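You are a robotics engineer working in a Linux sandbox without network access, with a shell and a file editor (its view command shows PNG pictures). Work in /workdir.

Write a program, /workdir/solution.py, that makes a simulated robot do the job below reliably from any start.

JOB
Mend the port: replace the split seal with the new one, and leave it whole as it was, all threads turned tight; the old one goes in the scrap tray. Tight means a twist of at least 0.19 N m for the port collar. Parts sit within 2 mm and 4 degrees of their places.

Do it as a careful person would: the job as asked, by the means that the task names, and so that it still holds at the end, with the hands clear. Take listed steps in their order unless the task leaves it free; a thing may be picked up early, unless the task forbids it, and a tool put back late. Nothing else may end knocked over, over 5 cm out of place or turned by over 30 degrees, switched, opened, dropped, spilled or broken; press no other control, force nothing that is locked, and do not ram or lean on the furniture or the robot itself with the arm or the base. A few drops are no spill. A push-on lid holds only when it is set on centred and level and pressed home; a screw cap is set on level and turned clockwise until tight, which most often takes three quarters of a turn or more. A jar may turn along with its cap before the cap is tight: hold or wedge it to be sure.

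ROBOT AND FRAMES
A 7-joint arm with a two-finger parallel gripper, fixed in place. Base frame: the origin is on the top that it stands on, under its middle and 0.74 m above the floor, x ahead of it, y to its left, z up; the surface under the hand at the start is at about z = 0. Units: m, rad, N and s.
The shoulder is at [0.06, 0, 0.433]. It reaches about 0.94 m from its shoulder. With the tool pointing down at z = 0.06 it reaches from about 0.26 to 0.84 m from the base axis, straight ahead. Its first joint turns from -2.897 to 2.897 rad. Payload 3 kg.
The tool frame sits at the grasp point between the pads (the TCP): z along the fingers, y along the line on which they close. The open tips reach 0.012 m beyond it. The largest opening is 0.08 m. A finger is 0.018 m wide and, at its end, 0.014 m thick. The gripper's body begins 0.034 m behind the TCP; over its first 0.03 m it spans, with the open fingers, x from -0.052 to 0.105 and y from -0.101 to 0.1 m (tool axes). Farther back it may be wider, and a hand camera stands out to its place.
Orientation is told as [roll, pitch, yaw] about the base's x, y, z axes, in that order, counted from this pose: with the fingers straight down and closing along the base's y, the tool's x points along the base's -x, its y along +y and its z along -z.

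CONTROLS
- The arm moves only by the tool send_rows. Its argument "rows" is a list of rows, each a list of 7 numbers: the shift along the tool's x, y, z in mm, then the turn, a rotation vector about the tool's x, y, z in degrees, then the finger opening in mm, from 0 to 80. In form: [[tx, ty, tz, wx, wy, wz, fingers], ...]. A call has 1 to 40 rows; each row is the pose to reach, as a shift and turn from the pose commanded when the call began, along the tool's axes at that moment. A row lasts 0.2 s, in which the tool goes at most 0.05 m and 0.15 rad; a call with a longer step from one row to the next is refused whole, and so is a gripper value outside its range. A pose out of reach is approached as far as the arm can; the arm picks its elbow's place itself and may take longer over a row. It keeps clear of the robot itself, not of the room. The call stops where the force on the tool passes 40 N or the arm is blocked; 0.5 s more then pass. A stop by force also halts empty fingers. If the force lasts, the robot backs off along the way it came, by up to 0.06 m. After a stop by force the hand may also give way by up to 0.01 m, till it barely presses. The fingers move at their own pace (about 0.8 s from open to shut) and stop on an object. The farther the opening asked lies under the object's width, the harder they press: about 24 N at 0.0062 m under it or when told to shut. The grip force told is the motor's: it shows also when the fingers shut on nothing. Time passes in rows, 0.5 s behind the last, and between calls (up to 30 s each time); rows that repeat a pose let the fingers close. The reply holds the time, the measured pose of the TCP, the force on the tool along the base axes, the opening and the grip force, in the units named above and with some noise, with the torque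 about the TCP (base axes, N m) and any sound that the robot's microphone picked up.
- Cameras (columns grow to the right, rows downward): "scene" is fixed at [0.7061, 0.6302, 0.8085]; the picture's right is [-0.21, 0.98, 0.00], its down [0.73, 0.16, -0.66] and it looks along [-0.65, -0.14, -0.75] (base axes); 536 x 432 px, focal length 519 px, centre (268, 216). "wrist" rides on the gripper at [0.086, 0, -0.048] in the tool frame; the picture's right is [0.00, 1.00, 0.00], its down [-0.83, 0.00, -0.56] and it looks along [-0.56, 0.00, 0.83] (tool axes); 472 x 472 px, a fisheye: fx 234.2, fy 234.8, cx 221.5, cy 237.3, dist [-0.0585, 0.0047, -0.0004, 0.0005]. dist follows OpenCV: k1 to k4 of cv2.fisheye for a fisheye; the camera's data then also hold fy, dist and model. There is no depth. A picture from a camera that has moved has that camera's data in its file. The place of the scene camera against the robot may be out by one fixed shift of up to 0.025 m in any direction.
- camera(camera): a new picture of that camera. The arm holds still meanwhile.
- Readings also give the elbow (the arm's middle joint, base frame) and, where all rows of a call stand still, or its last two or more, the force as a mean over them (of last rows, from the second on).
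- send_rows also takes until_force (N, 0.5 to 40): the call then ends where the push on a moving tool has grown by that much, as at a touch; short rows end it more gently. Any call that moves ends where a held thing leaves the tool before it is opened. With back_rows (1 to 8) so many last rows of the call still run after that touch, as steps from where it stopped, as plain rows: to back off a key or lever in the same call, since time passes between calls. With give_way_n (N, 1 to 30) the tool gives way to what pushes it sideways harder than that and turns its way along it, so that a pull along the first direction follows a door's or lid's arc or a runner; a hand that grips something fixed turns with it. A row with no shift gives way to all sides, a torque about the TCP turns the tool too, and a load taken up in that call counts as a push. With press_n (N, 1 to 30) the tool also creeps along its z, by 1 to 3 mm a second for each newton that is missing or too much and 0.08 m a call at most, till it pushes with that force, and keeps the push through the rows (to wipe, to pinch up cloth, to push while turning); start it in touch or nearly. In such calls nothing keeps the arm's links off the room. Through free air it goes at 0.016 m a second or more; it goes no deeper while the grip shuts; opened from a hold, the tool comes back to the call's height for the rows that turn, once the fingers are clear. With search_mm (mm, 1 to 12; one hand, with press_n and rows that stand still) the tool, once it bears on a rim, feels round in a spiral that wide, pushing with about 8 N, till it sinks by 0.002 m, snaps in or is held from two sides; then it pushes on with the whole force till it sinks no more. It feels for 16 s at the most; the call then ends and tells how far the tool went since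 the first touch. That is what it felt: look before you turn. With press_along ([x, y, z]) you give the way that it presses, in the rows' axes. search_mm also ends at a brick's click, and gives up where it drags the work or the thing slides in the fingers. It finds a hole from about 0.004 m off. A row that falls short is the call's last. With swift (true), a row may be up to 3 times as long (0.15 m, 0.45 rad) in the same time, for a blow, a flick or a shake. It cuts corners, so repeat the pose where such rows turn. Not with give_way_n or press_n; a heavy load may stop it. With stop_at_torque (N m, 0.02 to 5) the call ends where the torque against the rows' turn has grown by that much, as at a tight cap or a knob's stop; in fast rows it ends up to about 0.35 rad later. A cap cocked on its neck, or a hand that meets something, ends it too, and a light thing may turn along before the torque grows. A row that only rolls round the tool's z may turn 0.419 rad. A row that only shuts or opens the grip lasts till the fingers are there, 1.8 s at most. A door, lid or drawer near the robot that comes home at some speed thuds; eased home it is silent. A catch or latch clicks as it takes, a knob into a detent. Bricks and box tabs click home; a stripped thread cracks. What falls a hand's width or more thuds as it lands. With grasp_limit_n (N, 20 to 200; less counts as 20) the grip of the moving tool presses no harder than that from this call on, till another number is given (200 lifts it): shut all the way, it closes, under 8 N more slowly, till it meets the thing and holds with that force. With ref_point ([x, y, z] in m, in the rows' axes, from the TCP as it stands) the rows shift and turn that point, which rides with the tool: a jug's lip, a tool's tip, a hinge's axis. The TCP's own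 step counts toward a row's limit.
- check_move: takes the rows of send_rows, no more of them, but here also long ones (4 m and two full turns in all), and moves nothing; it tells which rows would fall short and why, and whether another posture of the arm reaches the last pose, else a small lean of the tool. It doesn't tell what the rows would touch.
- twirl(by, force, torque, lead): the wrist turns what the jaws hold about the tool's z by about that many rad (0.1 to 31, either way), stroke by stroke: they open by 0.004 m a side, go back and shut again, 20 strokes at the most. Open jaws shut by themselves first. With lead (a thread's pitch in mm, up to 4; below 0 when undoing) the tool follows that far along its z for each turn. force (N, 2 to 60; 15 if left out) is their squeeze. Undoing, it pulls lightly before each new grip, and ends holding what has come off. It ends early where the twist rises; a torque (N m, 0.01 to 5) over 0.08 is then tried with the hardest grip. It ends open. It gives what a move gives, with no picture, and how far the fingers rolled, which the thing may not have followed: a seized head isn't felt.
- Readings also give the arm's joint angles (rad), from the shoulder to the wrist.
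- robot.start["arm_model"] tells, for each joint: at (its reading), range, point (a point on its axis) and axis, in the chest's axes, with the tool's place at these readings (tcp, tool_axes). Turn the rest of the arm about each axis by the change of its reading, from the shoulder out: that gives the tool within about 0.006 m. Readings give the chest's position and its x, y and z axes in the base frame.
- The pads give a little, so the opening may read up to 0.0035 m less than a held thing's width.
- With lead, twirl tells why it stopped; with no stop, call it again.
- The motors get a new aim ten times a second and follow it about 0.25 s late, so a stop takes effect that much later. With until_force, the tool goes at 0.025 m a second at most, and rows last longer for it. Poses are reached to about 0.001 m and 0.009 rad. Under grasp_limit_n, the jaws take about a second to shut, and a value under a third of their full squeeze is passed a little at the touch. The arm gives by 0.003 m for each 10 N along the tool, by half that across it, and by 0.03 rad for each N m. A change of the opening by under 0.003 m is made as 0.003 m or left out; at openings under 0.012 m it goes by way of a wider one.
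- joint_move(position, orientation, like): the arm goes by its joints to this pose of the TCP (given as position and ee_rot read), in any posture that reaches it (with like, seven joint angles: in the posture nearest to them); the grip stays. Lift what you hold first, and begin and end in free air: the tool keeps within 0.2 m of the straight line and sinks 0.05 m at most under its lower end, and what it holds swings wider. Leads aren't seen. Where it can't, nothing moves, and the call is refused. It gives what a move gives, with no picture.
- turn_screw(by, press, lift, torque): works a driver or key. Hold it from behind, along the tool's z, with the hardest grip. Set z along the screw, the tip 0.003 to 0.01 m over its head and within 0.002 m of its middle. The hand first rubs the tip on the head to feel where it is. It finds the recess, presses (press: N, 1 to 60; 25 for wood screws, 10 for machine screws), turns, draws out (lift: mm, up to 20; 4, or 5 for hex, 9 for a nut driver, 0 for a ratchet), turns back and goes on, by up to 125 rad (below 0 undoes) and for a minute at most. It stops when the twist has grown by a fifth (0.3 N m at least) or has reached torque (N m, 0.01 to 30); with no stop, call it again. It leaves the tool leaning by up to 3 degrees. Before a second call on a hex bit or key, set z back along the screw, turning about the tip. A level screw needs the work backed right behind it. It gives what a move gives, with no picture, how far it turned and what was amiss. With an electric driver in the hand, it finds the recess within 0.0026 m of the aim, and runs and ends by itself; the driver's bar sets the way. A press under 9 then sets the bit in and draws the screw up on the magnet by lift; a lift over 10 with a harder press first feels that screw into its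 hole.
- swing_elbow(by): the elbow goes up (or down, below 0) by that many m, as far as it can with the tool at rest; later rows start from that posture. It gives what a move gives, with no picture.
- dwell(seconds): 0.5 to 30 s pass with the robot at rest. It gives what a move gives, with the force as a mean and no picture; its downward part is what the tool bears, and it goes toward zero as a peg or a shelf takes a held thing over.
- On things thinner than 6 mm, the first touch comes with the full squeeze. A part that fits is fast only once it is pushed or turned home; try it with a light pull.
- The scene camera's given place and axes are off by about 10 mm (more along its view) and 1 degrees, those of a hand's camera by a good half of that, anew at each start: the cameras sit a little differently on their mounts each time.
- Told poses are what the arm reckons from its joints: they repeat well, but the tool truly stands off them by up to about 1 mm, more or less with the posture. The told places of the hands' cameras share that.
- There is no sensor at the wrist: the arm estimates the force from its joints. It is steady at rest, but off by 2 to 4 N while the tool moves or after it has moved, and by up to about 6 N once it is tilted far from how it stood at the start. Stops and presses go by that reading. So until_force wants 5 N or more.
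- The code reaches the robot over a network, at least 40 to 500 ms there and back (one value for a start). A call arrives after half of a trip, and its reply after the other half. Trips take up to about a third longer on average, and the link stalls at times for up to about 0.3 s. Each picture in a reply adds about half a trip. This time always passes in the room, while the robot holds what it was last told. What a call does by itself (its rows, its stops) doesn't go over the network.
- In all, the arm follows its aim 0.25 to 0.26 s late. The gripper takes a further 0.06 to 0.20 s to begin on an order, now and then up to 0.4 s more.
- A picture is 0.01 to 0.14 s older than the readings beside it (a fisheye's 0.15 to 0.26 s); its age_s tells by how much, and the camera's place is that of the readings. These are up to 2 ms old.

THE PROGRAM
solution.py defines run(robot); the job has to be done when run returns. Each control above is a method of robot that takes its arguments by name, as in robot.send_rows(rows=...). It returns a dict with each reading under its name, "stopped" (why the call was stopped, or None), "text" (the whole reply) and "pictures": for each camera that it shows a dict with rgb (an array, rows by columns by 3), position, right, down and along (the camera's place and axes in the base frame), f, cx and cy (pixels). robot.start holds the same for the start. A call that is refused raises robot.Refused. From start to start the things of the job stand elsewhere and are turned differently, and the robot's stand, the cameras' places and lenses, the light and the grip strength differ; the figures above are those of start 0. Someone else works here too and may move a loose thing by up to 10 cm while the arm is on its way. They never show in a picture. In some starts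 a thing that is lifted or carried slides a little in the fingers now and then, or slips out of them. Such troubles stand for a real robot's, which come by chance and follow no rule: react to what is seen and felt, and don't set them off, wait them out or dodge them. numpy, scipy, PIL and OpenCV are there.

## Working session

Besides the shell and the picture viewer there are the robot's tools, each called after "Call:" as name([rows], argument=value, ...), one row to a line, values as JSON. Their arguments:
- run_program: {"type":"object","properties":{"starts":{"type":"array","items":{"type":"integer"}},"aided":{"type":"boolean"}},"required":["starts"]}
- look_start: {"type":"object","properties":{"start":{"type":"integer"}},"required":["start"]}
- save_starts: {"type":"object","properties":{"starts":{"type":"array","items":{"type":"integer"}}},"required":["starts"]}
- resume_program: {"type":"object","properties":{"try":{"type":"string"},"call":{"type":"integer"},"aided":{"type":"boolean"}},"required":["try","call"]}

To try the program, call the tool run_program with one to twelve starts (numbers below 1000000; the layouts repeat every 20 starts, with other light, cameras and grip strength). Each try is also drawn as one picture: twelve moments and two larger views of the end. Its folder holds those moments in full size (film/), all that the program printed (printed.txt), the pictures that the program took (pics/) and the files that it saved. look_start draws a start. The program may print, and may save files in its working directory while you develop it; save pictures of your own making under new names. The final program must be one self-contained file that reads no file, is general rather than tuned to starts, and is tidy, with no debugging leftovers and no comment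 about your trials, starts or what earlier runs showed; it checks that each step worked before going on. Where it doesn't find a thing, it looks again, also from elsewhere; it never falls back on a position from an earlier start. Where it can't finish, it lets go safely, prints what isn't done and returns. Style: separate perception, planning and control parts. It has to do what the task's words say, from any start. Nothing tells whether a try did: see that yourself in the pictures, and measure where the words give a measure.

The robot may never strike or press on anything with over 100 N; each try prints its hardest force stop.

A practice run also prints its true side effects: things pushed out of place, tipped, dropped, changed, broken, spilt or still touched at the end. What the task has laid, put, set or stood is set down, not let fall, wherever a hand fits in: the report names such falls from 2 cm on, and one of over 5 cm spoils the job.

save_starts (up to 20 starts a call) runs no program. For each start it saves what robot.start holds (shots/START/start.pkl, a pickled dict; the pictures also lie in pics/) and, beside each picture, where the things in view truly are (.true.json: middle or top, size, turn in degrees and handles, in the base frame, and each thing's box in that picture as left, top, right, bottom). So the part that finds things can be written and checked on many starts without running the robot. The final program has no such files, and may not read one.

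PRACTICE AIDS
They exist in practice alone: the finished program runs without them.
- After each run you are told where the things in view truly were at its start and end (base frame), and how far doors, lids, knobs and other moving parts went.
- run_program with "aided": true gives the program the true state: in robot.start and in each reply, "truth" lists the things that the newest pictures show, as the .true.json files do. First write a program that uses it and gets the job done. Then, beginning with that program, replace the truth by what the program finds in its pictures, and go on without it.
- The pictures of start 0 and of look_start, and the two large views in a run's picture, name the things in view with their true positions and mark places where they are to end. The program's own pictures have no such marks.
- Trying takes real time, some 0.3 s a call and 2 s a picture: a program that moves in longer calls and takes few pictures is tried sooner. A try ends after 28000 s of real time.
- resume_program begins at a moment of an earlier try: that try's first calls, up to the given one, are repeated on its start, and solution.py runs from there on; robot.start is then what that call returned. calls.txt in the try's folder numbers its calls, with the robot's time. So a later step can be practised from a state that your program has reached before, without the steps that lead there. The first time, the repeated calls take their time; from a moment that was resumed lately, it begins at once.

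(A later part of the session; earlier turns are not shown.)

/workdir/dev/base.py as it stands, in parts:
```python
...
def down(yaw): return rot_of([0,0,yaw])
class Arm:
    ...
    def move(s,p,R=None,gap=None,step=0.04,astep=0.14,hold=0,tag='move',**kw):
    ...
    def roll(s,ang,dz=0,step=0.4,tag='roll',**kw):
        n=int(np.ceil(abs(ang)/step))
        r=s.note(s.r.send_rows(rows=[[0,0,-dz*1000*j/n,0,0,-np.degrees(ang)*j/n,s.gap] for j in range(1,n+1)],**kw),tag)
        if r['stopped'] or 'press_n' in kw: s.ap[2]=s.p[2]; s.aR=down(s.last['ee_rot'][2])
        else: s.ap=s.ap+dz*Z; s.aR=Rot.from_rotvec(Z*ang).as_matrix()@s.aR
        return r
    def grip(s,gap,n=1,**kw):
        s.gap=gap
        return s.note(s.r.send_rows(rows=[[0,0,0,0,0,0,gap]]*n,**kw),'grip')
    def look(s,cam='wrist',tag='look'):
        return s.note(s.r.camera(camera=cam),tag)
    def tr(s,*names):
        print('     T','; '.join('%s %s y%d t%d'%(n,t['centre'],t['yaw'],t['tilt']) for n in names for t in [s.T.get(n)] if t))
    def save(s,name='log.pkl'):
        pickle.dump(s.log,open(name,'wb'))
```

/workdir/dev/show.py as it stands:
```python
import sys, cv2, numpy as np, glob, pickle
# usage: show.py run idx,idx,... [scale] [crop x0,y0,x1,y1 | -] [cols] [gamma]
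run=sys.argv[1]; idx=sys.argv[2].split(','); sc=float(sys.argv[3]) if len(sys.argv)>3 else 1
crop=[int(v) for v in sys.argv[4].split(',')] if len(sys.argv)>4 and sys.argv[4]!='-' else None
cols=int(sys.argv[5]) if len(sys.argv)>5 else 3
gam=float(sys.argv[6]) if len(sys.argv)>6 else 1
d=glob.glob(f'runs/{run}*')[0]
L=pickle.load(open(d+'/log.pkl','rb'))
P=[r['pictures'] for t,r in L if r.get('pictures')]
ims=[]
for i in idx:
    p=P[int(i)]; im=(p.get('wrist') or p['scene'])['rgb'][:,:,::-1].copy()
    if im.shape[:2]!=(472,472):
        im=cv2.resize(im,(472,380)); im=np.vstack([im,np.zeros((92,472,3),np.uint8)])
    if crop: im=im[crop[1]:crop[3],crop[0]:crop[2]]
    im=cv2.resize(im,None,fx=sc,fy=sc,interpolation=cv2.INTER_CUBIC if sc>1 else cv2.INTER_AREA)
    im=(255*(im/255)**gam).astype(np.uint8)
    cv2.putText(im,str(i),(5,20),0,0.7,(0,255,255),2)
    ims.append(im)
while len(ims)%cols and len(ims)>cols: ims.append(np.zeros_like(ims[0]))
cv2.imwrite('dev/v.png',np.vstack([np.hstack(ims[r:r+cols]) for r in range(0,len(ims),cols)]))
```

View /workdir/dev/v.png

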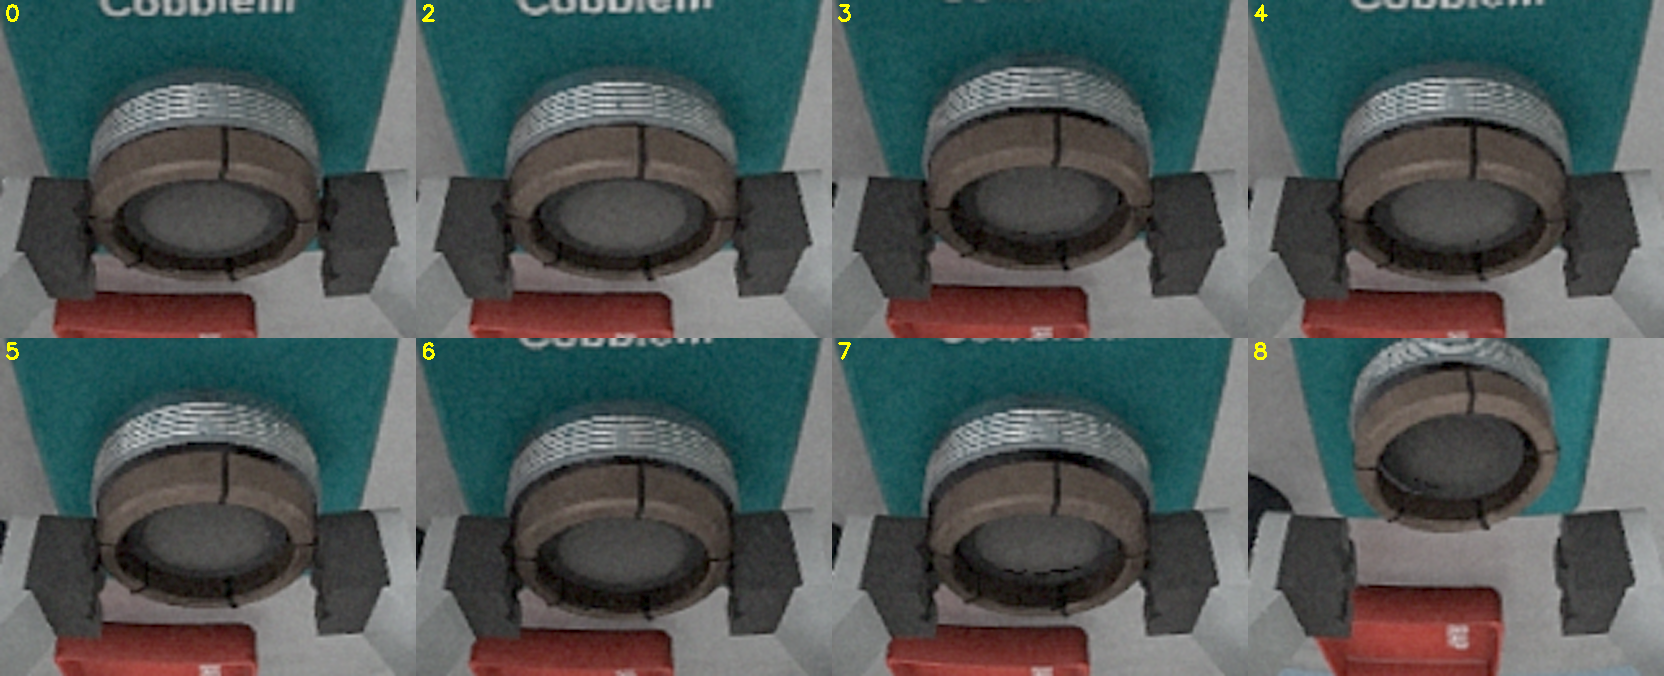

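```bash
cd /workdir; cat > dev/e7.py <<'E'
def run(robot):
    a=Arm(robot)
    try:
        c=np.array([0.52,0.19,0]); a.aR=down(0); H='teal dive housing'; Y=np.array([0,0.0166,0])
        a.move(c+0.095*Z,down(0)); a.grip(15); a.move(c+Y+0.088*Z,down(0),tag='at'); a.look()
        a.move(c+Y+0.078*Z,step=0.001,until_force=5,tag='touch'); 
        a.move(a.p*Z+c+Y+0.0003*Z,tag='at'); a.look()
        a.grip(0,n=2,grasp_limit_n=20); a.look()
        a.move(a.ap+0.003*Z,hold=2,tag='pull'); a.look(); a.tr('split seal',H)
        a.move(c+Y+0.11*Z,step=0.003,tag='lift'); a.look(); a.tr('split seal',H)
        t=np.array([0.72,0.165,0])
        a.move(t+Y+0.11*Z,tag='carry'); a.look(); a.tr('split seal',H)
        a.move(t+Y+0.04*Z); a.move(t+Y+0.02*Z,step=0.001,until_force=5,tag='touch'); a.grip(15); a.move(t+Y+0.12*Z,step=0.02); a.look(); a.tr('split seal',H)
        n=np.array([0.397,0.166,0])
        a.move(n+0.12*Z,gap=52); a.move(n+0.0215*Z,tag='at')
        for g in (39,36,33,30):
            a.grip(g,n=5); a.move(n+0.03*Z,hold=5,step=0.003,tag='lift'); a.look(); a.tr('new seal'); a.move(n+0.0215*Z,step=0.003,tag='back'); a.grip(52,n=5); a.look()
    finally:
        a.save()
E
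cat dev/base.py dev/e7.py > solution.py
```

```text
(no output)
```

Call:
resume_program(try="007_start4", call=91, aided=true)

```text
start 4: the program ran to its end; ended at 224 s after 46 calls; force stops 0; side effects: port seal is still touched; picture: runs/009_start4/film.png
truly, at the start (base frame, m): new seal middle [0.397, 0.166, 0.012], turned 123.0 degrees; port window middle [0.52, 0.19, 0.076], turned 0.0 degrees; silver pressure ring middle [0.52, 0.19, 0.085], turned 0.0 degrees; port collar middle [0.52, 0.19, 0.076], turned 0.0 degrees; scrap tray top [0.72, 0.165, 0.012], turned 0.0 degrees; teal dive housing middle [0.52, 0.19, 0.039], turned 0.0 degrees; housing repair board middle [0.52, 0.195, 0.008], turned 0.0 degrees; housing port leaflet middle [0.523, 0.451, 0.133], turned -1.0 degrees; scrap tray middle [0.72, 0.165, 0.019], turned 0.0 degrees
truly, at the end (base frame, m): new seal middle [0.398, 0.174, 0.012], turned 137.0 degrees; port window middle [0.341, 0.099, 0.015], turned 1.0 degrees; silver pressure ring middle [0.42, 0.098, 0.012], turned 1.0 degrees; port collar middle [0.62, 0.1, 0.026], turned -150.0 degrees; split seal middle [0.397, 0.135, 0.012], turned -4.0 degrees; scrap tray top [0.72, 0.165, 0.012], turned 0.0 degrees; teal dive housing middle [0.52, 0.19, 0.039], turned 0.0 degrees; housing repair board middle [0.52, 0.195, 0.008], turned 0.0 degrees; housing port leaflet middle [0.523, 0.451, 0.133], turned -1.0 degrees; scrap tray middle [0.72, 0.165, 0.019], turned 0.0 degrees
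97] y0 t0; teal dive housing [0.52, 0.19, 0.039] y0 t0
carry p=720.8 182.6 108.7 r=0.000 0.005 0.002 F=0.5 1.4 -1.1 M=-0.27 0.04 0.08 gap=4.6 gf=22.3 
look pic 5
     T split seal [0.721, 0.165, 0.095] y0 t0; teal dive housing [0.52, 0.19, 0.039] y0 t0
touch p=720.1 183.3 29.3 r=0.000 0.003 0.002 F=0.2 1.2 1.6 M=-0.20 -0.08 0.06 gap=4.6 gf=22.8 stopped in row 12: the force on the tool changed by as much 
grip p=720.1 183.3 29.3 r=0.000 0.003 0.002 F=0.2 1.2 1.5 M=-0.19 -0.08 0.07 gap=14.6 gf=0.1 
look pic 6
     T split seal [0.72, 0.16, 0.107] y0 t0; teal dive housing [0.52, 0.19, 0.039] y0 t0
at p=397.0 166.2 25.7 r=-0.003 0.005 0.000 F=-1.0 1.3 11.5 M=-0.59 0.21 -0.03 gap=51.6 gf=0.1 
grip p=396.3 166.5 22.8 r=0.002 0.005 0.000 F=-0.0 -1.9 6.2 M=-0.05 -0.13 -0.07 gap=38.3 gf=0.8 
lift p=396.5 166.8 31.5 r=0.003 0.005 0.000 F=-0.2 1.2 0.0 M=-0.21 -0.06 -0.08 gap=38.2 gf=0.1 
look pic 7
     T new seal [0.397, 0.173, 0.012] y136 t0
back p=396.5 166.8 27.9 r=0.009 0.003 0.002 F=-2.3 -1.3 14.4 M=-0.01 0.01 0.03 gap=38.1 gf=0.0 
grip p=396.4 166.9 28.0 r=0.009 0.005 0.003 F=1.3 1.0 0.5 M=-0.16 0.11 -0.09 gap=52.2 gf=0.1 
look pic 8
grip p=396.4 166.9 28.3 r=0.009 0.003 0.003 F=0.7 0.9 1.1 M=-0.22 0.00 -0.13 gap=36.3 gf=0.0 
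lift p=396.5 167.0 31.2 r=0.004 0.007 0.003 F=0.0 0.7 -1.1 M=0.00 0.02 -0.11 gap=36.2 gf=0.0 
look pic 9
     T new seal [0.398, 0.173, 0.012] y137 t0
back p=396.5 167.1 28.1 r=0.004 0.005 0.004 F=-3.3 0.2 15.6 M=-0.08 0.09 0.05 gap=36.3 gf=0.6 
grip p=396.6 167.0 28.3 r=0.002 0.007 0.004 F=0.3 1.3 0.2 M=-0.11 0.02 0.04 gap=52.2 gf=0.0 
look pic 10
grip p=396.6 167.0 28.3 r=0.002 0.007 0.004 F=0.9 0.8 0.5 M=-0.15 0.11 -0.01 gap=32.4 gf=0.0 
lift p=396.5 166.9 31.7 r=0.002 0.007 0.004 F=0.6 0.6 0.3 M=-0.09 0.06 -0.11 gap=32.4 gf=0.1 
look pic 11
     T new seal [0.398, 0.174, 0.012] y137 t0
back p=396.2 166.5 28.0 r=0.002 0.007 0.004 F=-3.2 0.2 15.9 M=-0.33 0.04 0.03 gap=32.6 gf=0.1 
grip p=396.2 166.4 28.1 r=0.002 0.007 0.004 F=-0.8 -0.2 -0.2 M=-0.11 -0.11 -0.08 gap=51.5 gf=0.1 
look pic 12
grip p=396.2 166.5 28.2 r=0.002 0.007 0.004 F=-0.6 -0.1 -0.1 M=-0.21 -0.02 -0.09 gap=29.1 gf=0.1 
lift p=396.5 166.9 31.3 r=0.002 0.007 0.004 F=-0.9 0.5 0.3 M=-0.10 -0.08 -0.15 gap=29.1 gf=0.0 
look pic 13
     T new seal [0.398, 0.174, 0.012] y137 t0
back p=396.5 166.9 28.2 r=0.002 0.005 0.002 F=-3.9 -0.2 15.9 M=-0.15 -0.16 0.04 gap=29.1 gf=0.4 
grip p=396.5 166.8 28.4 r=0.002 0.007 0.003 F=0.1 0.4 0.6 M=-0.13 -0.08 -0.03 gap=52.2 gf=0.1 
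look pic 14
```

```bash
cd /workdir; head -24 runs/009_start4/printed.txt | cut -c1-150
```

```text
start p=519.6 189.0 76.7 r=0.000 0.003 0.002 F=-0.3 0.8 0.2 M=-0.12 -0.01 0.14 gap=55.4 gf=0.1 
grip p=520.2 190.4 94.5 r=0.000 0.003 0.002 F=-0.2 0.0 -0.6 M=-0.07 -0.14 -0.14 gap=15.4 gf=0.0 
at p=520.2 206.8 87.5 r=-0.002 0.003 0.002 F=1.8 -0.5 0.6 M=-0.09 0.11 0.01 gap=15.4 gf=0.0 
look pic 0
touch p=520.1 206.9 81.2 r=0.000 0.003 0.002 F=0.7 1.3 0.0 M=-0.15 0.03 0.01 gap=15.4 gf=0.2 stopped in row 10: the force on the tool changed by as mu
at p=520.1 207.0 81.2 r=0.000 0.003 0.002 F=0.7 1.7 -0.3 M=-0.14 0.03 0.02 gap=15.4 gf=0.1 
look pic 1
grip p=520.1 207.1 81.3 r=0.000 0.003 0.003 F=0.9 1.1 -0.2 M=-0.12 0.06 0.05 gap=4.5 gf=22.8 
look pic 2
pull p=519.9 207.2 83.8 r=0.002 0.003 0.002 F=0.1 -0.5 -2.2 M=0.01 0.02 -0.11 gap=4.4 gf=22.5 
look pic 3
     T split seal [0.52, 0.19, 0.071] y0 t0; teal dive housing [0.52, 0.19, 0.039] y0 t0
lift p=520.3 207.0 110.1 r=0.000 0.003 0.000 F=0.1 0.9 -0.4 M=-0.11 -0.06 -0.18 gap=4.6 gf=22.6 
look pic 4
     T split seal [0.52, 0.189, 0.097] y0 t0; teal dive housing [0.52, 0.19, 0.039] y0 t0
carry p=720.8 182.6 108.7 r=0.000 0.005 0.002 F=0.5 1.4 -1.1 M=-0.27 0.04 0.08 gap=4.6 gf=22.3 
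look pic 5
     T split seal [0.721, 0.165, 0.095] y0 t0; teal dive housing [0.52, 0.19, 0.039] y0 t0
touch p=720.1 183.3 29.3 r=0.000 0.003 0.002 F=0.2 1.2 1.6 M=-0.20 -0.08 0.06 gap=4.6 gf=22.8 stopped in row 12: the force on the tool changed by as m
grip p=720.1 183.3 29.3 r=0.000 0.003 0.002 F=0.2 1.2 1.5 M=-0.19 -0.08 0.07 gap=14.6 gf=0.1 
look pic 6
     T split seal [0.72, 0.16, 0.107] y0 t0; teal dive housing [0.52, 0.19, 0.039] y0 t0
at p=397.0 166.2 25.7 r=-0.003 0.005 0.000 F=-1.0 1.3 11.5 M=-0.59 0.21 -0.03 gap=51.6 gf=0.1 
grip p=396.3 166.5 22.8 r=0.002 0.005 0.000 F=-0.0 -1.9 6.2 M=-0.05 -0.13 -0.07 gap=38.3 gf=0.8 
```

```bash
cd /workdir; python3 dev/show.py 009 0,1,2,4,5,6 3.2 140,255,300,395 3 0.7
```

```text
(no output)
```

View /workdir/dev/v.png

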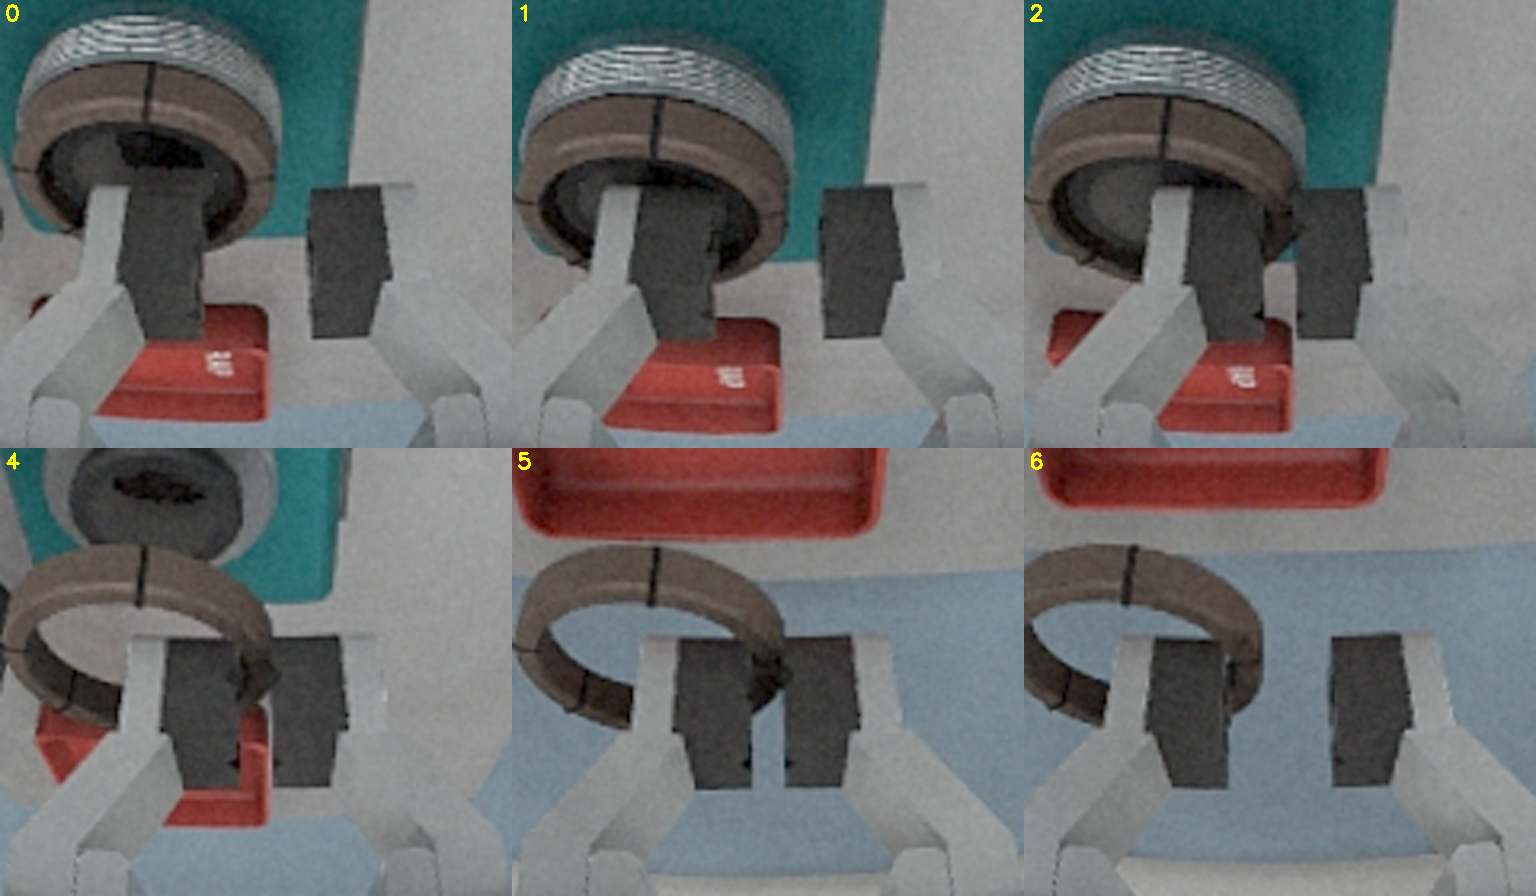

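```bash
cd /workdir; cat > dev/e8.py <<'E'
def run(robot):
    a=Arm(robot); a.aR=down(0); N='new seal'
    import io,contextlib
    def where():
        with contextlib.redirect_stdout(io.StringIO()): a.look()
        return np.array(a.T[N]['centre'])
    def q(f,*x,**k):
        with contextlib.redirect_stdout(io.StringIO()): return f(*x,**k)
    try:
        n=where()*[1,1,0]
        for g in (39,37,34,30):
            q(a.move,n+0.06*Z,down(0),gap=52); q(a.move,n+0.0212*Z)
            r0=q(a.grip,g,n=5); r=q(a.move,n+0.03*Z,hold=8,step=0.003); w=where()
            print('across',g,r0['finger_gap'],r0['grip_force'],r['finger_gap'],r['grip_force'],w,a.T[N]['tilt'],r['stopped'])
            q(a.move,n+0.0212*Z,step=0.003); q(a.grip,52,n=5); q(a.move,n+0.05*Z); n=where(); print('   after',n); n=n*[1,1,0]
        for depth,g,Yo in ((0.003,0,0.0166),(0.003,6,0.0175),(0.003,5,0.0175),(0.0065,0,0.0175),(0.0065,5,0.0175),(0.0045,0,0.0175)):
            Y=np.array([0,Yo,0]); z=0.028-depth
            q(a.move,n+Y+0.05*Z,down(0),gap=14); q(a.move,n+Y+z*Z,step=0.01)
            r0=q(a.grip,g,n=3,grasp_limit_n=20); r=q(a.move,n+Y+(z+0.01)*Z,hold=5,step=0.003); w=where()
            print('wall',depth,g,r0['finger_gap'],r0['grip_force'],r['finger_gap'],r['grip_force'],w,a.T[N]['tilt'],r['stopped'])
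            q(a.move,n+Y+z*Z,step=0.003); q(a.grip,14,n=2); q(a.move,n+Y+(z+0.012)*Z,step=0.004); m=where(); print('   after',m)
            if m[2]>0.014:
                q(a.move,a.ap-0.0135*Z,step=0.003); r=q(a.move,a.ap+[0,-0.004,0],step=0.001); q(a.move,a.ap+0.0135*Z,step=0.004); m=where(); print('   wiped',m,r['contact_force'])
            if m[2]>0.014: break
            n=m*[1,1,0]
    finally:
        a.save()
E
cat dev/base.py dev/e8.py > solution.py
```

```text
(no output)
```

Call:
run_program(starts=[4], aided=true)

```text
start 4: the program ran to its end; ended at 141 s after 91 calls; force stops 1, the hardest at 40 N; side effects: none; picture: runs/010_start4/film.png
truly, at the start (base frame, m): new seal middle [0.397, 0.166, 0.012], turned 123.0 degrees; port window middle [0.52, 0.19, 0.076], turned 0.0 degrees; silver pressure ring middle [0.52, 0.19, 0.085], turned 0.0 degrees; port collar middle [0.52, 0.19, 0.076], turned 0.0 degrees; scrap tray top [0.72, 0.165, 0.012], turned 0.0 degrees; teal dive housing middle [0.52, 0.19, 0.039], turned 0.0 degrees; housing repair board middle [0.52, 0.195, 0.008], turned 0.0 degrees; housing port leaflet middle [0.523, 0.451, 0.133], turned -1.0 degrees; scrap tray middle [0.72, 0.165, 0.019], turned 0.0 degrees
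truly, at the end (base frame, m): new seal middle [0.398, 0.17, 0.012], turned 134.0 degrees; port window middle [0.52, 0.19, 0.076], turned 0.0 degrees; silver pressure ring middle [0.52, 0.19, 0.085], turned 0.0 degrees; port collar middle [0.52, 0.19, 0.076], turned 0.0 degrees; scrap tray top [0.72, 0.165, 0.012], turned 0.0 degrees; teal dive housing middle [0.52, 0.19, 0.039], turned 0.0 degrees; housing repair board middle [0.52, 0.195, 0.008], turned 0.0 degrees; housing port leaflet middle [0.523, 0.451, 0.133], turned -1.0 degrees; scrap tray middle [0.72, 0.165, 0.019], turned 0.0 degrees
start p=516.1 216.7 352.2 r=0.000 0.000 0.000 F=0.0 0.0 0.0 M=0.00 0.00 0.00 gap=80.0 gf=0.0 
across 39 0.0392 1.1 0.039 0.2 [0.397 0.165 0.019] 0 None
   after [0.397 0.166 0.012]
across 37 0.0369 1.6 0.0366 0.0 [0.398 0.166 0.012] 0 None
   after [0.398 0.166 0.012]
across 34 0.0339 2.0 0.0335 0.2 [0.398 0.166 0.012] 0 None
   after [0.398 0.166 0.012]
across 30 0.0298 0.9 0.0296 0.0 [0.398 0.166 0.012] 0 None
   after [0.398 0.166 0.012]
wall 0.003 0 0.005 23.1 0.005 22.9 [0.398 0.166 0.022] 0 None
   after [0.398 0.166 0.012]
wall 0.003 6 0.0077 0.1 0.0077 0.1 [0.398 0.166 0.012] 0 None
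   after [0.398 0.166 0.012]
wall 0.003 5 0.0056 6.5 0.0056 6.9 [0.398 0.167 0.022] 0 None
   after [0.398 0.167 0.012]
wall 0.0065 0 0.0053 22.9 0.0053 23.2 [0.398 0.168 0.022] 0 None
   after [0.398 0.168 0.012]
wall 0.0065 5 0.0059 5.5 0.0059 5.7 [0.398 0.169 0.022] 0 None
   after [0.398 0.169 0.012]
wall 0.0045 0 0.005 22.7 0.005 23.2 [0.398 0.17  0.022] 0 None
   after [0.398 0.17  0.012]
```

```bash
cd /workdir; python3 -c "
import pickle
L=pickle.load(open('runs/010_start4/log.pkl','rb'))
for i,(t,r) in enumerate(L):
    if r['stopped']: print(i,t,r['position'],r['contact_force'],r['finger_gap'],r['stopped'], L[i-1][1].get('position'))
"; awk '$2>160 && $2<176' runs/009_start4/calls.txt; python3 -c "
import pickle
L=pickle.load(open('runs/009_start4/log.pkl','rb'))
print([(t,r.get('time_s')) for t,r in L[12:22]])
"
```

```text
25 move [0.3974, 0.166, 0.0286] [0.2, 1.2, -0.5] 0.0335 stopped in row 3: the force on the tool passed its limit at 40 N (the readings are from after the stop); the commanded pose is now the measured one None
101 161.2 s send_rows
102 161.6 s camera
103 164.4 s send_rows
104 164.9 s camera
105 167.2 s send_rows
106 167.6 s camera
107 169.2 s send_rows
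108 172.4 s send_rows
109 173.7 s send_rows
110 175.6 s send_rows
111 175.9 s camera
[('lift', 164.4), ('look', None), ('carry', 167.2), ('look', None), ('move', 169.2), ('touch', 172.4), ('grip', 173.7), ('move', 175.6), ('look', None), ('move', 178.9)]
```

```bash
cd /workdir; cat > dev/e9.py <<'E'
def run(robot):
    a=Arm(robot); a.aR=down(0); N='split seal'
    try:
        p=a.p
        a.grip(15); a.move(p+0.01*Z,step=0.004); a.look(); a.tr(N)
        a.move(p,step=0.004); a.move(p+[0,-0.003,-0.003],step=0.001,tag='wipe'); a.look(); a.tr(N)
        a.move(p+[0,-0.003,0.012],step=0.004); a.look(); a.tr(N)
    finally:
        a.save()
E
cat dev/base.py dev/e9.py > solution.py
```

```text
(no output)
```

Call:
resume_program(try="009_start4", call=108, aided=true)

```text
start 4: the program ran to its end; ended at 182 s after 8 calls; force stops 0; side effects: none; picture: runs/011_start4/film.png
truly, at the start (base frame, m): new seal middle [0.397, 0.166, 0.012], turned 123.0 degrees; port window middle [0.52, 0.19, 0.076], turned 0.0 degrees; silver pressure ring middle [0.52, 0.19, 0.085], turned 0.0 degrees; port collar middle [0.52, 0.19, 0.076], turned 0.0 degrees; scrap tray top [0.72, 0.165, 0.012], turned 0.0 degrees; teal dive housing middle [0.52, 0.19, 0.039], turned 0.0 degrees; housing repair board middle [0.52, 0.195, 0.008], turned 0.0 degrees; housing port leaflet middle [0.523, 0.451, 0.133], turned -1.0 degrees; scrap tray middle [0.72, 0.165, 0.019], turned 0.0 degrees
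truly, at the end (base frame, m): new seal middle [0.397, 0.166, 0.012], turned 123.0 degrees; port window middle [0.341, 0.099, 0.015], turned 1.0 degrees; silver pressure ring middle [0.42, 0.1, 0.012], turned 1.0 degrees; port collar middle [0.62, 0.1, 0.026], turned -150.0 degrees; split seal middle [0.72, 0.165, 0.016], turned 0.0 degrees; scrap tray top [0.72, 0.165, 0.012], turned 0.0 degrees; scrap tray middle [0.72, 0.165, 0.019], turned 0.0 degrees; teal dive housing middle [0.52, 0.19, 0.039], turned 0.0 degrees; housing repair board middle [0.52, 0.195, 0.008], turned 0.0 degrees; housing port leaflet middle [0.523, 0.451, 0.133], turned -1.0 degrees
start p=720.8 181.7 32.4 r=0.007 0.003 0.002 F=1.5 -0.4 1.7 M=-0.06 0.06 0.03 gap=0.0 gf=33.8 stopped in row 9: the force on the tool changed by as much a
grip p=720.8 181.7 32.3 r=0.007 0.003 0.002 F=1.8 -0.5 1.4 M=-0.05 0.11 0.02 gap=15.0 gf=0.1 
look pic 0
     T split seal [0.72, 0.165, 0.016] y0 t0
wipe p=720.4 179.3 28.8 r=0.007 0.003 0.002 F=-0.2 0.9 0.1 M=-0.05 -0.03 0.08 gap=15.0 gf=0.1 
look pic 1
     T split seal [0.72, 0.165, 0.016] y0 t0
look pic 2
     T split seal [0.72, 0.165, 0.016] y0 t0
```

```bash
cd /workdir; tail -2 runs/011_start4/calls.txt; cat > dev/e10.py <<'E'
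def run(robot):
    a=Arm(robot); a.aR=down(0); H='teal dive housing'
    def where(N):
        a.look(); return np.array(a.T[N]['centre'])*[1,1,0]
    try:
        a.move(a.ap*[1,1,0]+0.13*Z,down(0)); a.move([0.45,0.17,0.2]); c=where(H)
        N='new seal'; n=where(N); Y=np.array([0,0.0175,0]); z=0.028-0.003
        a.move(n+Y+0.05*Z,gap=14); a.move(n+Y+z*Z,step=0.01); a.grip(0,n=2,grasp_limit_n=20)
        a.move(n+Y+0.1*Z,step=0.02); a.move(c+Y+0.1*Z); a.move(c+Y+0.09*Z,tag='above'); a.look(); a.tr(N,H)
        a.move(c+Y+0.078*Z,step=0.001,until_force=5,tag='touch'); a.look(); a.tr(N,H)
        a.grip(14); a.move(c+Y+0.115*Z,step=0.01); a.look(); a.tr(N,H)
        for N,zg,zs in (('port window',0.0245,0.0855),('silver pressure ring',0.0213,0.0943)):
            a.move(a.ap*[1,1,0]+0.13*Z); a.move([0.42,0.12,0.13],gap=55); n=where(N)
            a.move(n+0.13*Z); a.move(n+0.05*Z); a.look(); a.move(n+zg*Z,step=0.01); a.grip(0)
            a.move(n+0.12*Z,step=0.02); a.move(c+0.12*Z); a.move(c+(zs+0.008)*Z,tag='above'); a.look(); a.tr(N,H)
            a.move(c+(zs-0.004)*Z,step=0.001,until_force=5,tag='touch'); a.look(); a.tr(N,H)
            a.grip(55); a.move(c+0.125*Z,step=0.01); a.look(); a.tr(N,H)
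        N='port collar'; n=where(N); a.move(c+0.15*Z,gap=70); a.move(n+0.15*Z,down(1.2));a.move(n+0.15*Z,down(2.6)); a.move(n+0.07*Z); a.look(); a.move(n+0.035*Z,step=0.01); a.grip(0,grasp_limit_n=30)
        a.move(n+0.135*Z,step=0.02); a.move(c+0.135*Z); a.move(c+0.122*Z,tag='above'); a.look(); a.tr(N,H)
        a.move(c+0.08*Z,step=0.002,until_force=5,tag='touch'); a.look(); a.tr(N,H)
        for k in range(9):
            r=a.roll(-np.pi,step=0.2,press_n=4,stop_at_torque=0.25); a.look(); a.tr(N,H)
            if r['stopped']: break
            a.grip(62); a.roll(np.pi,tag='move'); a.grip(0)
    finally:
        a.save()
E
cat dev/base.py dev/e10.py > solution.py
```

```text
115 181.1 s send_rows
116 181.5 s camera
```

Call:
resume_program(try="011_start4", call=115, aided=true)

```text
start 4: the program ran to its end; ended at 288 s after 71 calls; force stops 0; side effects: port collar is still touched; picture: runs/012_start4/film.png
truly, at the start (base frame, m): new seal middle [0.397, 0.166, 0.012], turned 123.0 degrees; port window middle [0.52, 0.19, 0.076], turned 0.0 degrees; silver pressure ring middle [0.52, 0.19, 0.085], turned 0.0 degrees; port collar middle [0.52, 0.19, 0.076], turned 0.0 degrees; scrap tray top [0.72, 0.165, 0.012], turned 0.0 degrees; teal dive housing middle [0.52, 0.19, 0.039], turned 0.0 degrees; housing repair board middle [0.52, 0.195, 0.008], turned 0.0 degrees; housing port leaflet middle [0.523, 0.451, 0.133], turned -1.0 degrees; scrap tray middle [0.72, 0.165, 0.019], turned 0.0 degrees
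truly, at the end (base frame, m): port window middle [0.521, 0.189, 0.079], turned 1.0 degrees; silver pressure ring middle [0.522, 0.189, 0.087], turned 7.0 degrees; port collar middle [0.521, 0.19, 0.079], turned -43.0 degrees; split seal middle [0.72, 0.165, 0.016], turned 0.0 degrees; scrap tray top [0.72, 0.165, 0.012], turned 0.0 degrees; teal dive housing middle [0.521, 0.19, 0.039], turned 0.0 degrees; housing repair board middle [0.52, 0.195, 0.008], turned 0.0 degrees; scrap tray middle [0.72, 0.165, 0.019], turned 0.0 degrees; housing port leaflet middle [0.523, 0.451, 0.133], turned -1.0 degrees
520.2 190.2 89.6 r=0.007 0.005 0.002 F=0.0 1.1 0.0 M=-0.15 -0.02 0.09 gap=39.4 gf=16.9 stopped in row 6: the force on the tool changed by as much a
look pic 8
     T port window [0.521, 0.19, 0.08] y1 t0; teal dive housing [0.52, 0.19, 0.039] y0 t0
grip p=519.9 189.9 90.2 r=0.007 0.005 0.002 F=0.3 1.1 0.3 M=-0.11 0.07 -0.10 gap=55.4 gf=0.1 
look pic 9
     T port window [0.521, 0.191, 0.079] y1 t3; teal dive housing [0.52, 0.19, 0.039] y0 t0
look pic 10
look pic 11
grip p=419.6 100.0 21.9 r=0.007 0.005 0.002 F=-0.6 -0.1 0.3 M=-0.08 -0.09 0.05 gap=38.8 gf=21.4 
above p=520.1 190.0 103.3 r=0.007 0.003 0.000 F=0.8 0.9 0.6 M=-0.25 0.01 0.00 gap=38.5 gf=20.0 
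look pic 12
     T silver pressure ring [0.52, 0.19, 0.093] y6 t0; teal dive housing [0.52, 0.19, 0.039] y0 t0
touch p=520.8 190.5 97.6 r=0.007 0.005 0.002 F=1.0 -0.1 -0.1 M=0.02 0.06 -0.11 gap=38.4 gf=19.0 stopped in row 9: the force on the tool changed by as much a
look pic 13
     T silver pressure ring [0.521, 0.19, 0.088] y7 t3; teal dive housing [0.52, 0.19, 0.039] y0 t0
grip p=520.3 190.0 98.1 r=0.007 0.005 0.002 F=1.4 -0.2 0.2 M=0.07 0.14 -0.12 gap=55.4 gf=0.0 
look pic 14
     T silver pressure ring [0.52, 0.189, 0.087] y7 t3; teal dive housing [0.52, 0.19, 0.039] y0 t0
look pic 15
look pic 16
grip p=620.1 100.2 34.1 r=-0.004 -0.005 2.601 F=0.6 1.1 0.3 M=-0.09 0.02 0.05 gap=50.7 gf=26.5 
above p=520.2 189.4 121.9 r=-0.005 -0.005 2.601 F=-0.1 1.0 0.2 M=-0.26 -0.05 0.09 gap=50.7 gf=26.5 
look pic 17
     T port collar [0.52, 0.189, 0.113] y-150 t0; teal dive housing [0.52, 0.19, 0.039] y0 t0
touch p=520.7 190.1 89.8 r=-0.002 -0.005 2.601 F=0.3 0.8 1.6 M=-0.08 0.02 0.01 gap=50.5 gf=25.3 stopped in row 18: the force on the tool changed by as much 
look pic 18
     T port collar [0.52, 0.19, 0.08] y-152 t0; teal dive housing [0.52, 0.19, 0.039] y0 t0
roll p=520.2 190.2 89.1 r=0.003 0.000 -0.544 F=-2.0 1.5 1.0 M=-0.22 -0.20 -0.03 gap=50.5 gf=25.4 
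look pic 19
     T port collar [0.521, 0.19, 0.079] y28 t0; teal dive housing [0.521, 0.19, 0.039] y0 t0
grip p=520.3 190.0 87.7 r=0.002 0.007 -0.540 F=-0.5 0.7 -0.2 M=-0.01 -0.08 0.04 gap=62.5 gf=0.0 
grip p=520.3 190.2 87.5 r=-0.004 -0.004 2.602 F=0.6 -0.1 -0.3 M=-0.07 -0.04 -0.14 gap=50.4 gf=27.3 
roll p=520.7 190.2 87.2 r=-0.004 -0.005 1.381 F=0.4 -0.5 1.0 M=-0.05 0.07 -0.10 gap=50.4 gf=26.9 stopped in row 7: the torque grew by the amount asked; the c
look pic 20
     T port collar [0.521, 0.19, 0.079] y-43 t0; teal dive housing [0.521, 0.19, 0.039] y0 t0
```

```bash
cd /workdir; grep -v "^look" runs/012_start4/printed.txt | head -34 | cut -c1-130
```

```text
start p=720.4 178.6 44.4 r=0.007 0.003 0.002 F=0.8 1.5 -1.0 M=-0.18 0.01 -0.19 gap=15.0 gf=0.1 
grip p=396.9 183.5 25.7 r=0.007 0.003 0.002 F=0.8 0.1 1.3 M=-0.10 0.12 0.09 gap=5.0 gf=23.2 
above p=520.1 207.7 90.5 r=0.007 0.003 0.002 F=0.5 1.6 -0.3 M=-0.27 -0.01 0.04 gap=5.0 gf=22.4 
     T new seal [0.52, 0.19, 0.077] y123 t0; teal dive housing [0.52, 0.19, 0.039] y0 t0
touch p=520.3 208.0 83.9 r=0.007 0.003 0.000 F=-0.4 0.3 0.9 M=-0.09 -0.02 -0.01 gap=5.1 gf=22.3 stopped in row 9: the force on the
     T new seal [0.521, 0.191, 0.071] y123 t2; teal dive housing [0.52, 0.19, 0.039] y0 t0
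grip p=520.3 208.0 83.9 r=0.007 0.003 0.000 F=-0.4 0.4 0.6 M=-0.06 -0.02 0.01 gap=14.1 gf=0.0 
     T new seal [0.52, 0.191, 0.071] y123 t2; teal dive housing [0.52, 0.19, 0.039] y0 t0
grip p=340.2 99.4 24.6 r=0.007 0.005 0.002 F=0.0 -0.0 1.5 M=-0.10 0.01 0.08 gap=39.4 gf=17.0 
above p=519.9 190.2 93.4 r=0.007 0.004 0.000 F=-0.7 0.2 -0.8 M=-0.18 -0.08 -0.03 gap=39.4 gf=17.2 
     T port window [0.521, 0.19, 0.084] y1 t0; teal dive housing [0.52, 0.19, 0.039] y0 t0
touch p=520.2 190.2 89.6 r=0.007 0.005 0.002 F=0.0 1.1 0.0 M=-0.15 -0.02 0.09 gap=39.4 gf=16.9 stopped in row 6: the force on the 
     T port window [0.521, 0.19, 0.08] y1 t0; teal dive housing [0.52, 0.19, 0.039] y0 t0
grip p=519.9 189.9 90.2 r=0.007 0.005 0.002 F=0.3 1.1 0.3 M=-0.11 0.07 -0.10 gap=55.4 gf=0.1 
     T port window [0.521, 0.191, 0.079] y1 t3; teal dive housing [0.52, 0.19, 0.039] y0 t0
grip p=419.6 100.0 21.9 r=0.007 0.005 0.002 F=-0.6 -0.1 0.3 M=-0.08 -0.09 0.05 gap=38.8 gf=21.4 
above p=520.1 190.0 103.3 r=0.007 0.003 0.000 F=0.8 0.9 0.6 M=-0.25 0.01 0.00 gap=38.5 gf=20.0 
     T silver pressure ring [0.52, 0.19, 0.093] y6 t0; teal dive housing [0.52, 0.19, 0.039] y0 t0
touch p=520.8 190.5 97.6 r=0.007 0.005 0.002 F=1.0 -0.1 -0.1 M=0.02 0.06 -0.11 gap=38.4 gf=19.0 stopped in row 9: the force on the
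     T silver pressure ring [0.521, 0.19, 0.088] y7 t3; teal dive housing [0.52, 0.19, 0.039] y0 t0
grip p=520.3 190.0 98.1 r=0.007 0.005 0.002 F=1.4 -0.2 0.2 M=0.07 0.14 -0.12 gap=55.4 gf=0.0 
     T silver pressure ring [0.52, 0.189, 0.087] y7 t3; teal dive housing [0.52, 0.19, 0.039] y0 t0
grip p=620.1 100.2 34.1 r=-0.004 -0.005 2.601 F=0.6 1.1 0.3 M=-0.09 0.02 0.05 gap=50.7 gf=26.5 
above p=520.2 189.4 121.9 r=-0.005 -0.005 2.601 F=-0.1 1.0 0.2 M=-0.26 -0.05 0.09 gap=50.7 gf=26.5 
     T port collar [0.52, 0.189, 0.113] y-150 t0; teal dive housing [0.52, 0.19, 0.039] y0 t0
touch p=520.7 190.1 89.8 r=-0.002 -0.005 2.601 F=0.3 0.8 1.6 M=-0.08 0.02 0.01 gap=50.5 gf=25.3 stopped in row 18: the force on th
     T port collar [0.52, 0.19, 0.08] y-152 t0; teal dive housing [0.52, 0.19, 0.039] y0 t0
roll p=520.2 190.2 89.1 r=0.003 0.000 -0.544 F=-2.0 1.5 1.0 M=-0.22 -0.20 -0.03 gap=50.5 gf=25.4 
     T port collar [0.521, 0.19, 0.079] y28 t0; teal dive housing [0.521, 0.19, 0.039] y0 t0
grip p=520.3 190.0 87.7 r=0.002 0.007 -0.540 F=-0.5 0.7 -0.2 M=-0.01 -0.08 0.04 gap=62.5 gf=0.0 
grip p=520.3 190.2 87.5 r=-0.004 -0.004 2.602 F=0.6 -0.1 -0.3 M=-0.07 -0.04 -0.14 gap=50.4 gf=27.3 
roll p=520.7 190.2 87.2 r=-0.004 -0.005 1.381 F=0.4 -0.5 1.0 M=-0.05 0.07 -0.10 gap=50.4 gf=26.9 stopped in row 7: the torque grew
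     T port collar [0.521, 0.19, 0.079] y-43 t0; teal dive housing [0.521, 0.19, 0.039] y0 t0
```

```bash
cd /workdir; python3 -c "
import pickle
L=pickle.load(open('runs/012_start4/log.pkl','rb'))
print([(i+115,t,r.get('time_s')) for i,(t,r) in enumerate(L[:22])])
"; sed -n 126,134p runs/012_start4/calls.txt; cat > dev/e11.py <<'E'
def run(robot):
    a=Arm(robot); a.aR=down(0); H='teal dive housing'; N='new seal'
    try:
        p=a.p
        for k in range(1,9):
            a.move(p-0.0008*k*Z,hold=3,tag='push'); a.look(); a.tr(N,H)
        a.grip(14); a.move(p+0.02*Z,step=0.005); a.look(); a.tr(N,H)
    finally:
        a.save()
E
cat dev/base.py dev/e11.py > solution.py;  python3 dev/show.py 012 2,3,4,5 2.7 130,225,290,375 4 0.7
```

```text
[(115, 'start', 181.1), (116, 'move', 182.7), (117, 'move', 184.9), (118, 'look', None), (119, 'look', None), (120, 'move', 187.8), (121, 'move', 189.3), (122, 'grip', 191.7), (123, 'move', 193.3), (124, 'move', 195.0), (125, 'above', 196.2), (126, 'look', None), (127, 'touch', 199.4), (128, 'look', None), (129, 'grip', 201.4), (130, 'move', 203.1), (131, 'look', None), (132, 'move', 205.0), (133, 'move', 206.7), (134, 'look', None), (135, 'move', 208.8), (136, 'move', 210.1)]
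126 196.6 s camera
127 199.4 s send_rows
128 199.9 s camera
129 201.4 s send_rows
130 203.1 s send_rows
131 203.5 s camera
132 205.0 s send_rows
133 206.7 s send_rows
134 207.1 s camera
```

View /workdir/dev/v.png

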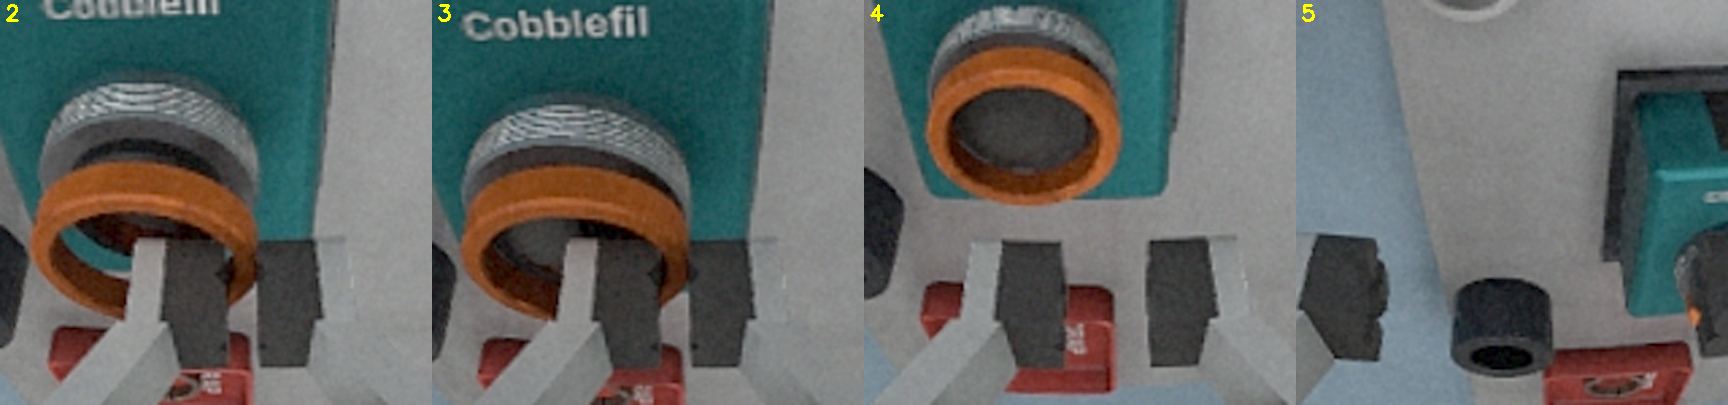

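Call:
resume_program(try="012_start4", call=127, aided=true)

```text
start 4: the program ran to its end; ended at 223 s after 19 calls; force stops 0; side effects: none; picture: runs/013_start4/film.png
truly, at the start (base frame, m): new seal middle [0.397, 0.166, 0.012], turned 123.0 degrees; port window middle [0.52, 0.19, 0.076], turned 0.0 degrees; silver pressure ring middle [0.52, 0.19, 0.085], turned 0.0 degrees; port collar middle [0.52, 0.19, 0.076], turned 0.0 degrees; scrap tray top [0.72, 0.165, 0.012], turned 0.0 degrees; teal dive housing middle [0.52, 0.19, 0.039], turned 0.0 degrees; housing repair board middle [0.52, 0.195, 0.008], turned 0.0 degrees; housing port leaflet middle [0.523, 0.451, 0.133], turned -1.0 degrees; scrap tray middle [0.72, 0.165, 0.019], turned 0.0 degrees
truly, at the end (base frame, m): new seal middle [0.397, 0.17, 0.012], turned 121.0 degrees; port window middle [0.341, 0.099, 0.015], turned 1.0 degrees; silver pressure ring middle [0.42, 0.1, 0.012], turned 1.0 degrees; port collar middle [0.62, 0.1, 0.026], turned -150.0 degrees; split seal middle [0.72, 0.165, 0.016], turned 0.0 degrees; scrap tray top [0.72, 0.165, 0.012], turned 0.0 degrees; teal dive housing middle [0.52, 0.189, 0.039], turned 0.0 degrees; housing repair board middle [0.52, 0.195, 0.008], turned 0.0 degrees; scrap tray middle [0.72, 0.165, 0.019], turned 0.0 degrees; housing port leaflet middle [0.523, 0.451, 0.133], turned -1.0 degrees
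start p=520.0 206.9 81.5 r=0.007 0.003 0.002 F=0.8 -0.3 0.4 M=-0.01 0.07 0.11 gap=0.0 gf=0.1 stopped in row 12: the force on the tool changed by as much 
push p=520.1 206.9 81.3 r=0.005 0.003 0.000 F=0.1 -0.5 3.0 M=-0.05 0.06 0.09 gap=0.0 gf=0.4 
look pic 0
     T new seal [0.397, 0.17, 0.012] y121 t0; teal dive housing [0.52, 0.19, 0.038] y0 t0
push p=520.1 207.0 81.3 r=0.005 0.001 0.000 F=-1.1 -1.0 5.7 M=-0.10 0.06 0.09 gap=0.0 gf=0.1 
look pic 1
     T new seal [0.397, 0.17, 0.012] y121 t0; teal dive housing [0.52, 0.19, 0.038] y0 t0
push p=520.1 207.0 81.3 r=0.005 0.001 0.000 F=-1.1 -1.0 5.8 M=-0.10 0.07 0.07 gap=0.0 gf=0.3 
look pic 2
     T new seal [0.397, 0.17, 0.012] y121 t0; teal dive housing [0.52, 0.19, 0.038] y0 t0
push p=520.1 207.0 81.3 r=0.003 0.001 0.000 F=-2.0 -1.5 8.4 M=-0.12 0.07 0.09 gap=0.0 gf=0.3 
look pic 3
     T new seal [0.397, 0.17, 0.012] y121 t0; teal dive housing [0.52, 0.19, 0.038] y0 t0
push p=520.1 207.0 81.3 r=0.003 0.001 0.000 F=-3.0 -2.0 10.9 M=-0.15 0.07 0.07 gap=0.1 gf=1.1 
look pic 4
     T new seal [0.397, 0.17, 0.012] y121 t0; teal dive housing [0.52, 0.19, 0.038] y0 t0
push p=520.1 207.1 81.3 r=0.003 0.001 0.000 F=-3.9 -2.5 13.6 M=-0.17 0.09 0.07 gap=0.1 gf=1.4 
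look pic 5
     T new seal [0.397, 0.17, 0.012] y121 t0; teal dive housing [0.52, 0.19, 0.038] y0 t0
push p=520.1 207.1 81.3 r=0.003 0.001 0.000 F=-3.9 -2.5 13.6 M=-0.18 0.09 0.09 gap=0.1 gf=1.2 
look pic 6
     T new seal [0.397, 0.17, 0.012] y121 t0; teal dive housing [0.52, 0.19, 0.038] y0 t0
push p=520.1 207.1 81.3 r=0.003 0.001 0.000 F=-4.8 -3.0 16.2 M=-0.19 0.10 0.10 gap=0.2 gf=1.4 
look pic 7
     T new seal [0.397, 0.17, 0.012] y121 t0; teal dive housing [0.52, 0.19, 0.038] y0 t0
grip p=520.0 207.2 81.4 r=0.002 0.002 0.000 F=-0.6 -0.1 0.5 M=-0.03 -0.11 0.07 gap=14.0 gf=0.0 
look pic 8
     T new seal [0.397, 0.17, 0.012] y121 t0; teal dive housing [0.52, 0.189, 0.039] y0 t0
```

```bash
cd /workdir; python3 -c "
import cv2,numpy as np
ims=[cv2.imread('runs/013_start4/film/'+f) for f in ('02_189s.png','03_189s.png','04_200s.png')]
print([i.shape for i in ims])
cv2.imwrite('dev/v.png',np.hstack([cv2.resize(i[120:300,170:370],None,fx=2.5,fy=2.5,interpolation=cv2.INTER_CUBIC) for i in ims]))
"
```

```text
[(400, 640, 3), (400, 640, 3), (400, 640, 3)]
```

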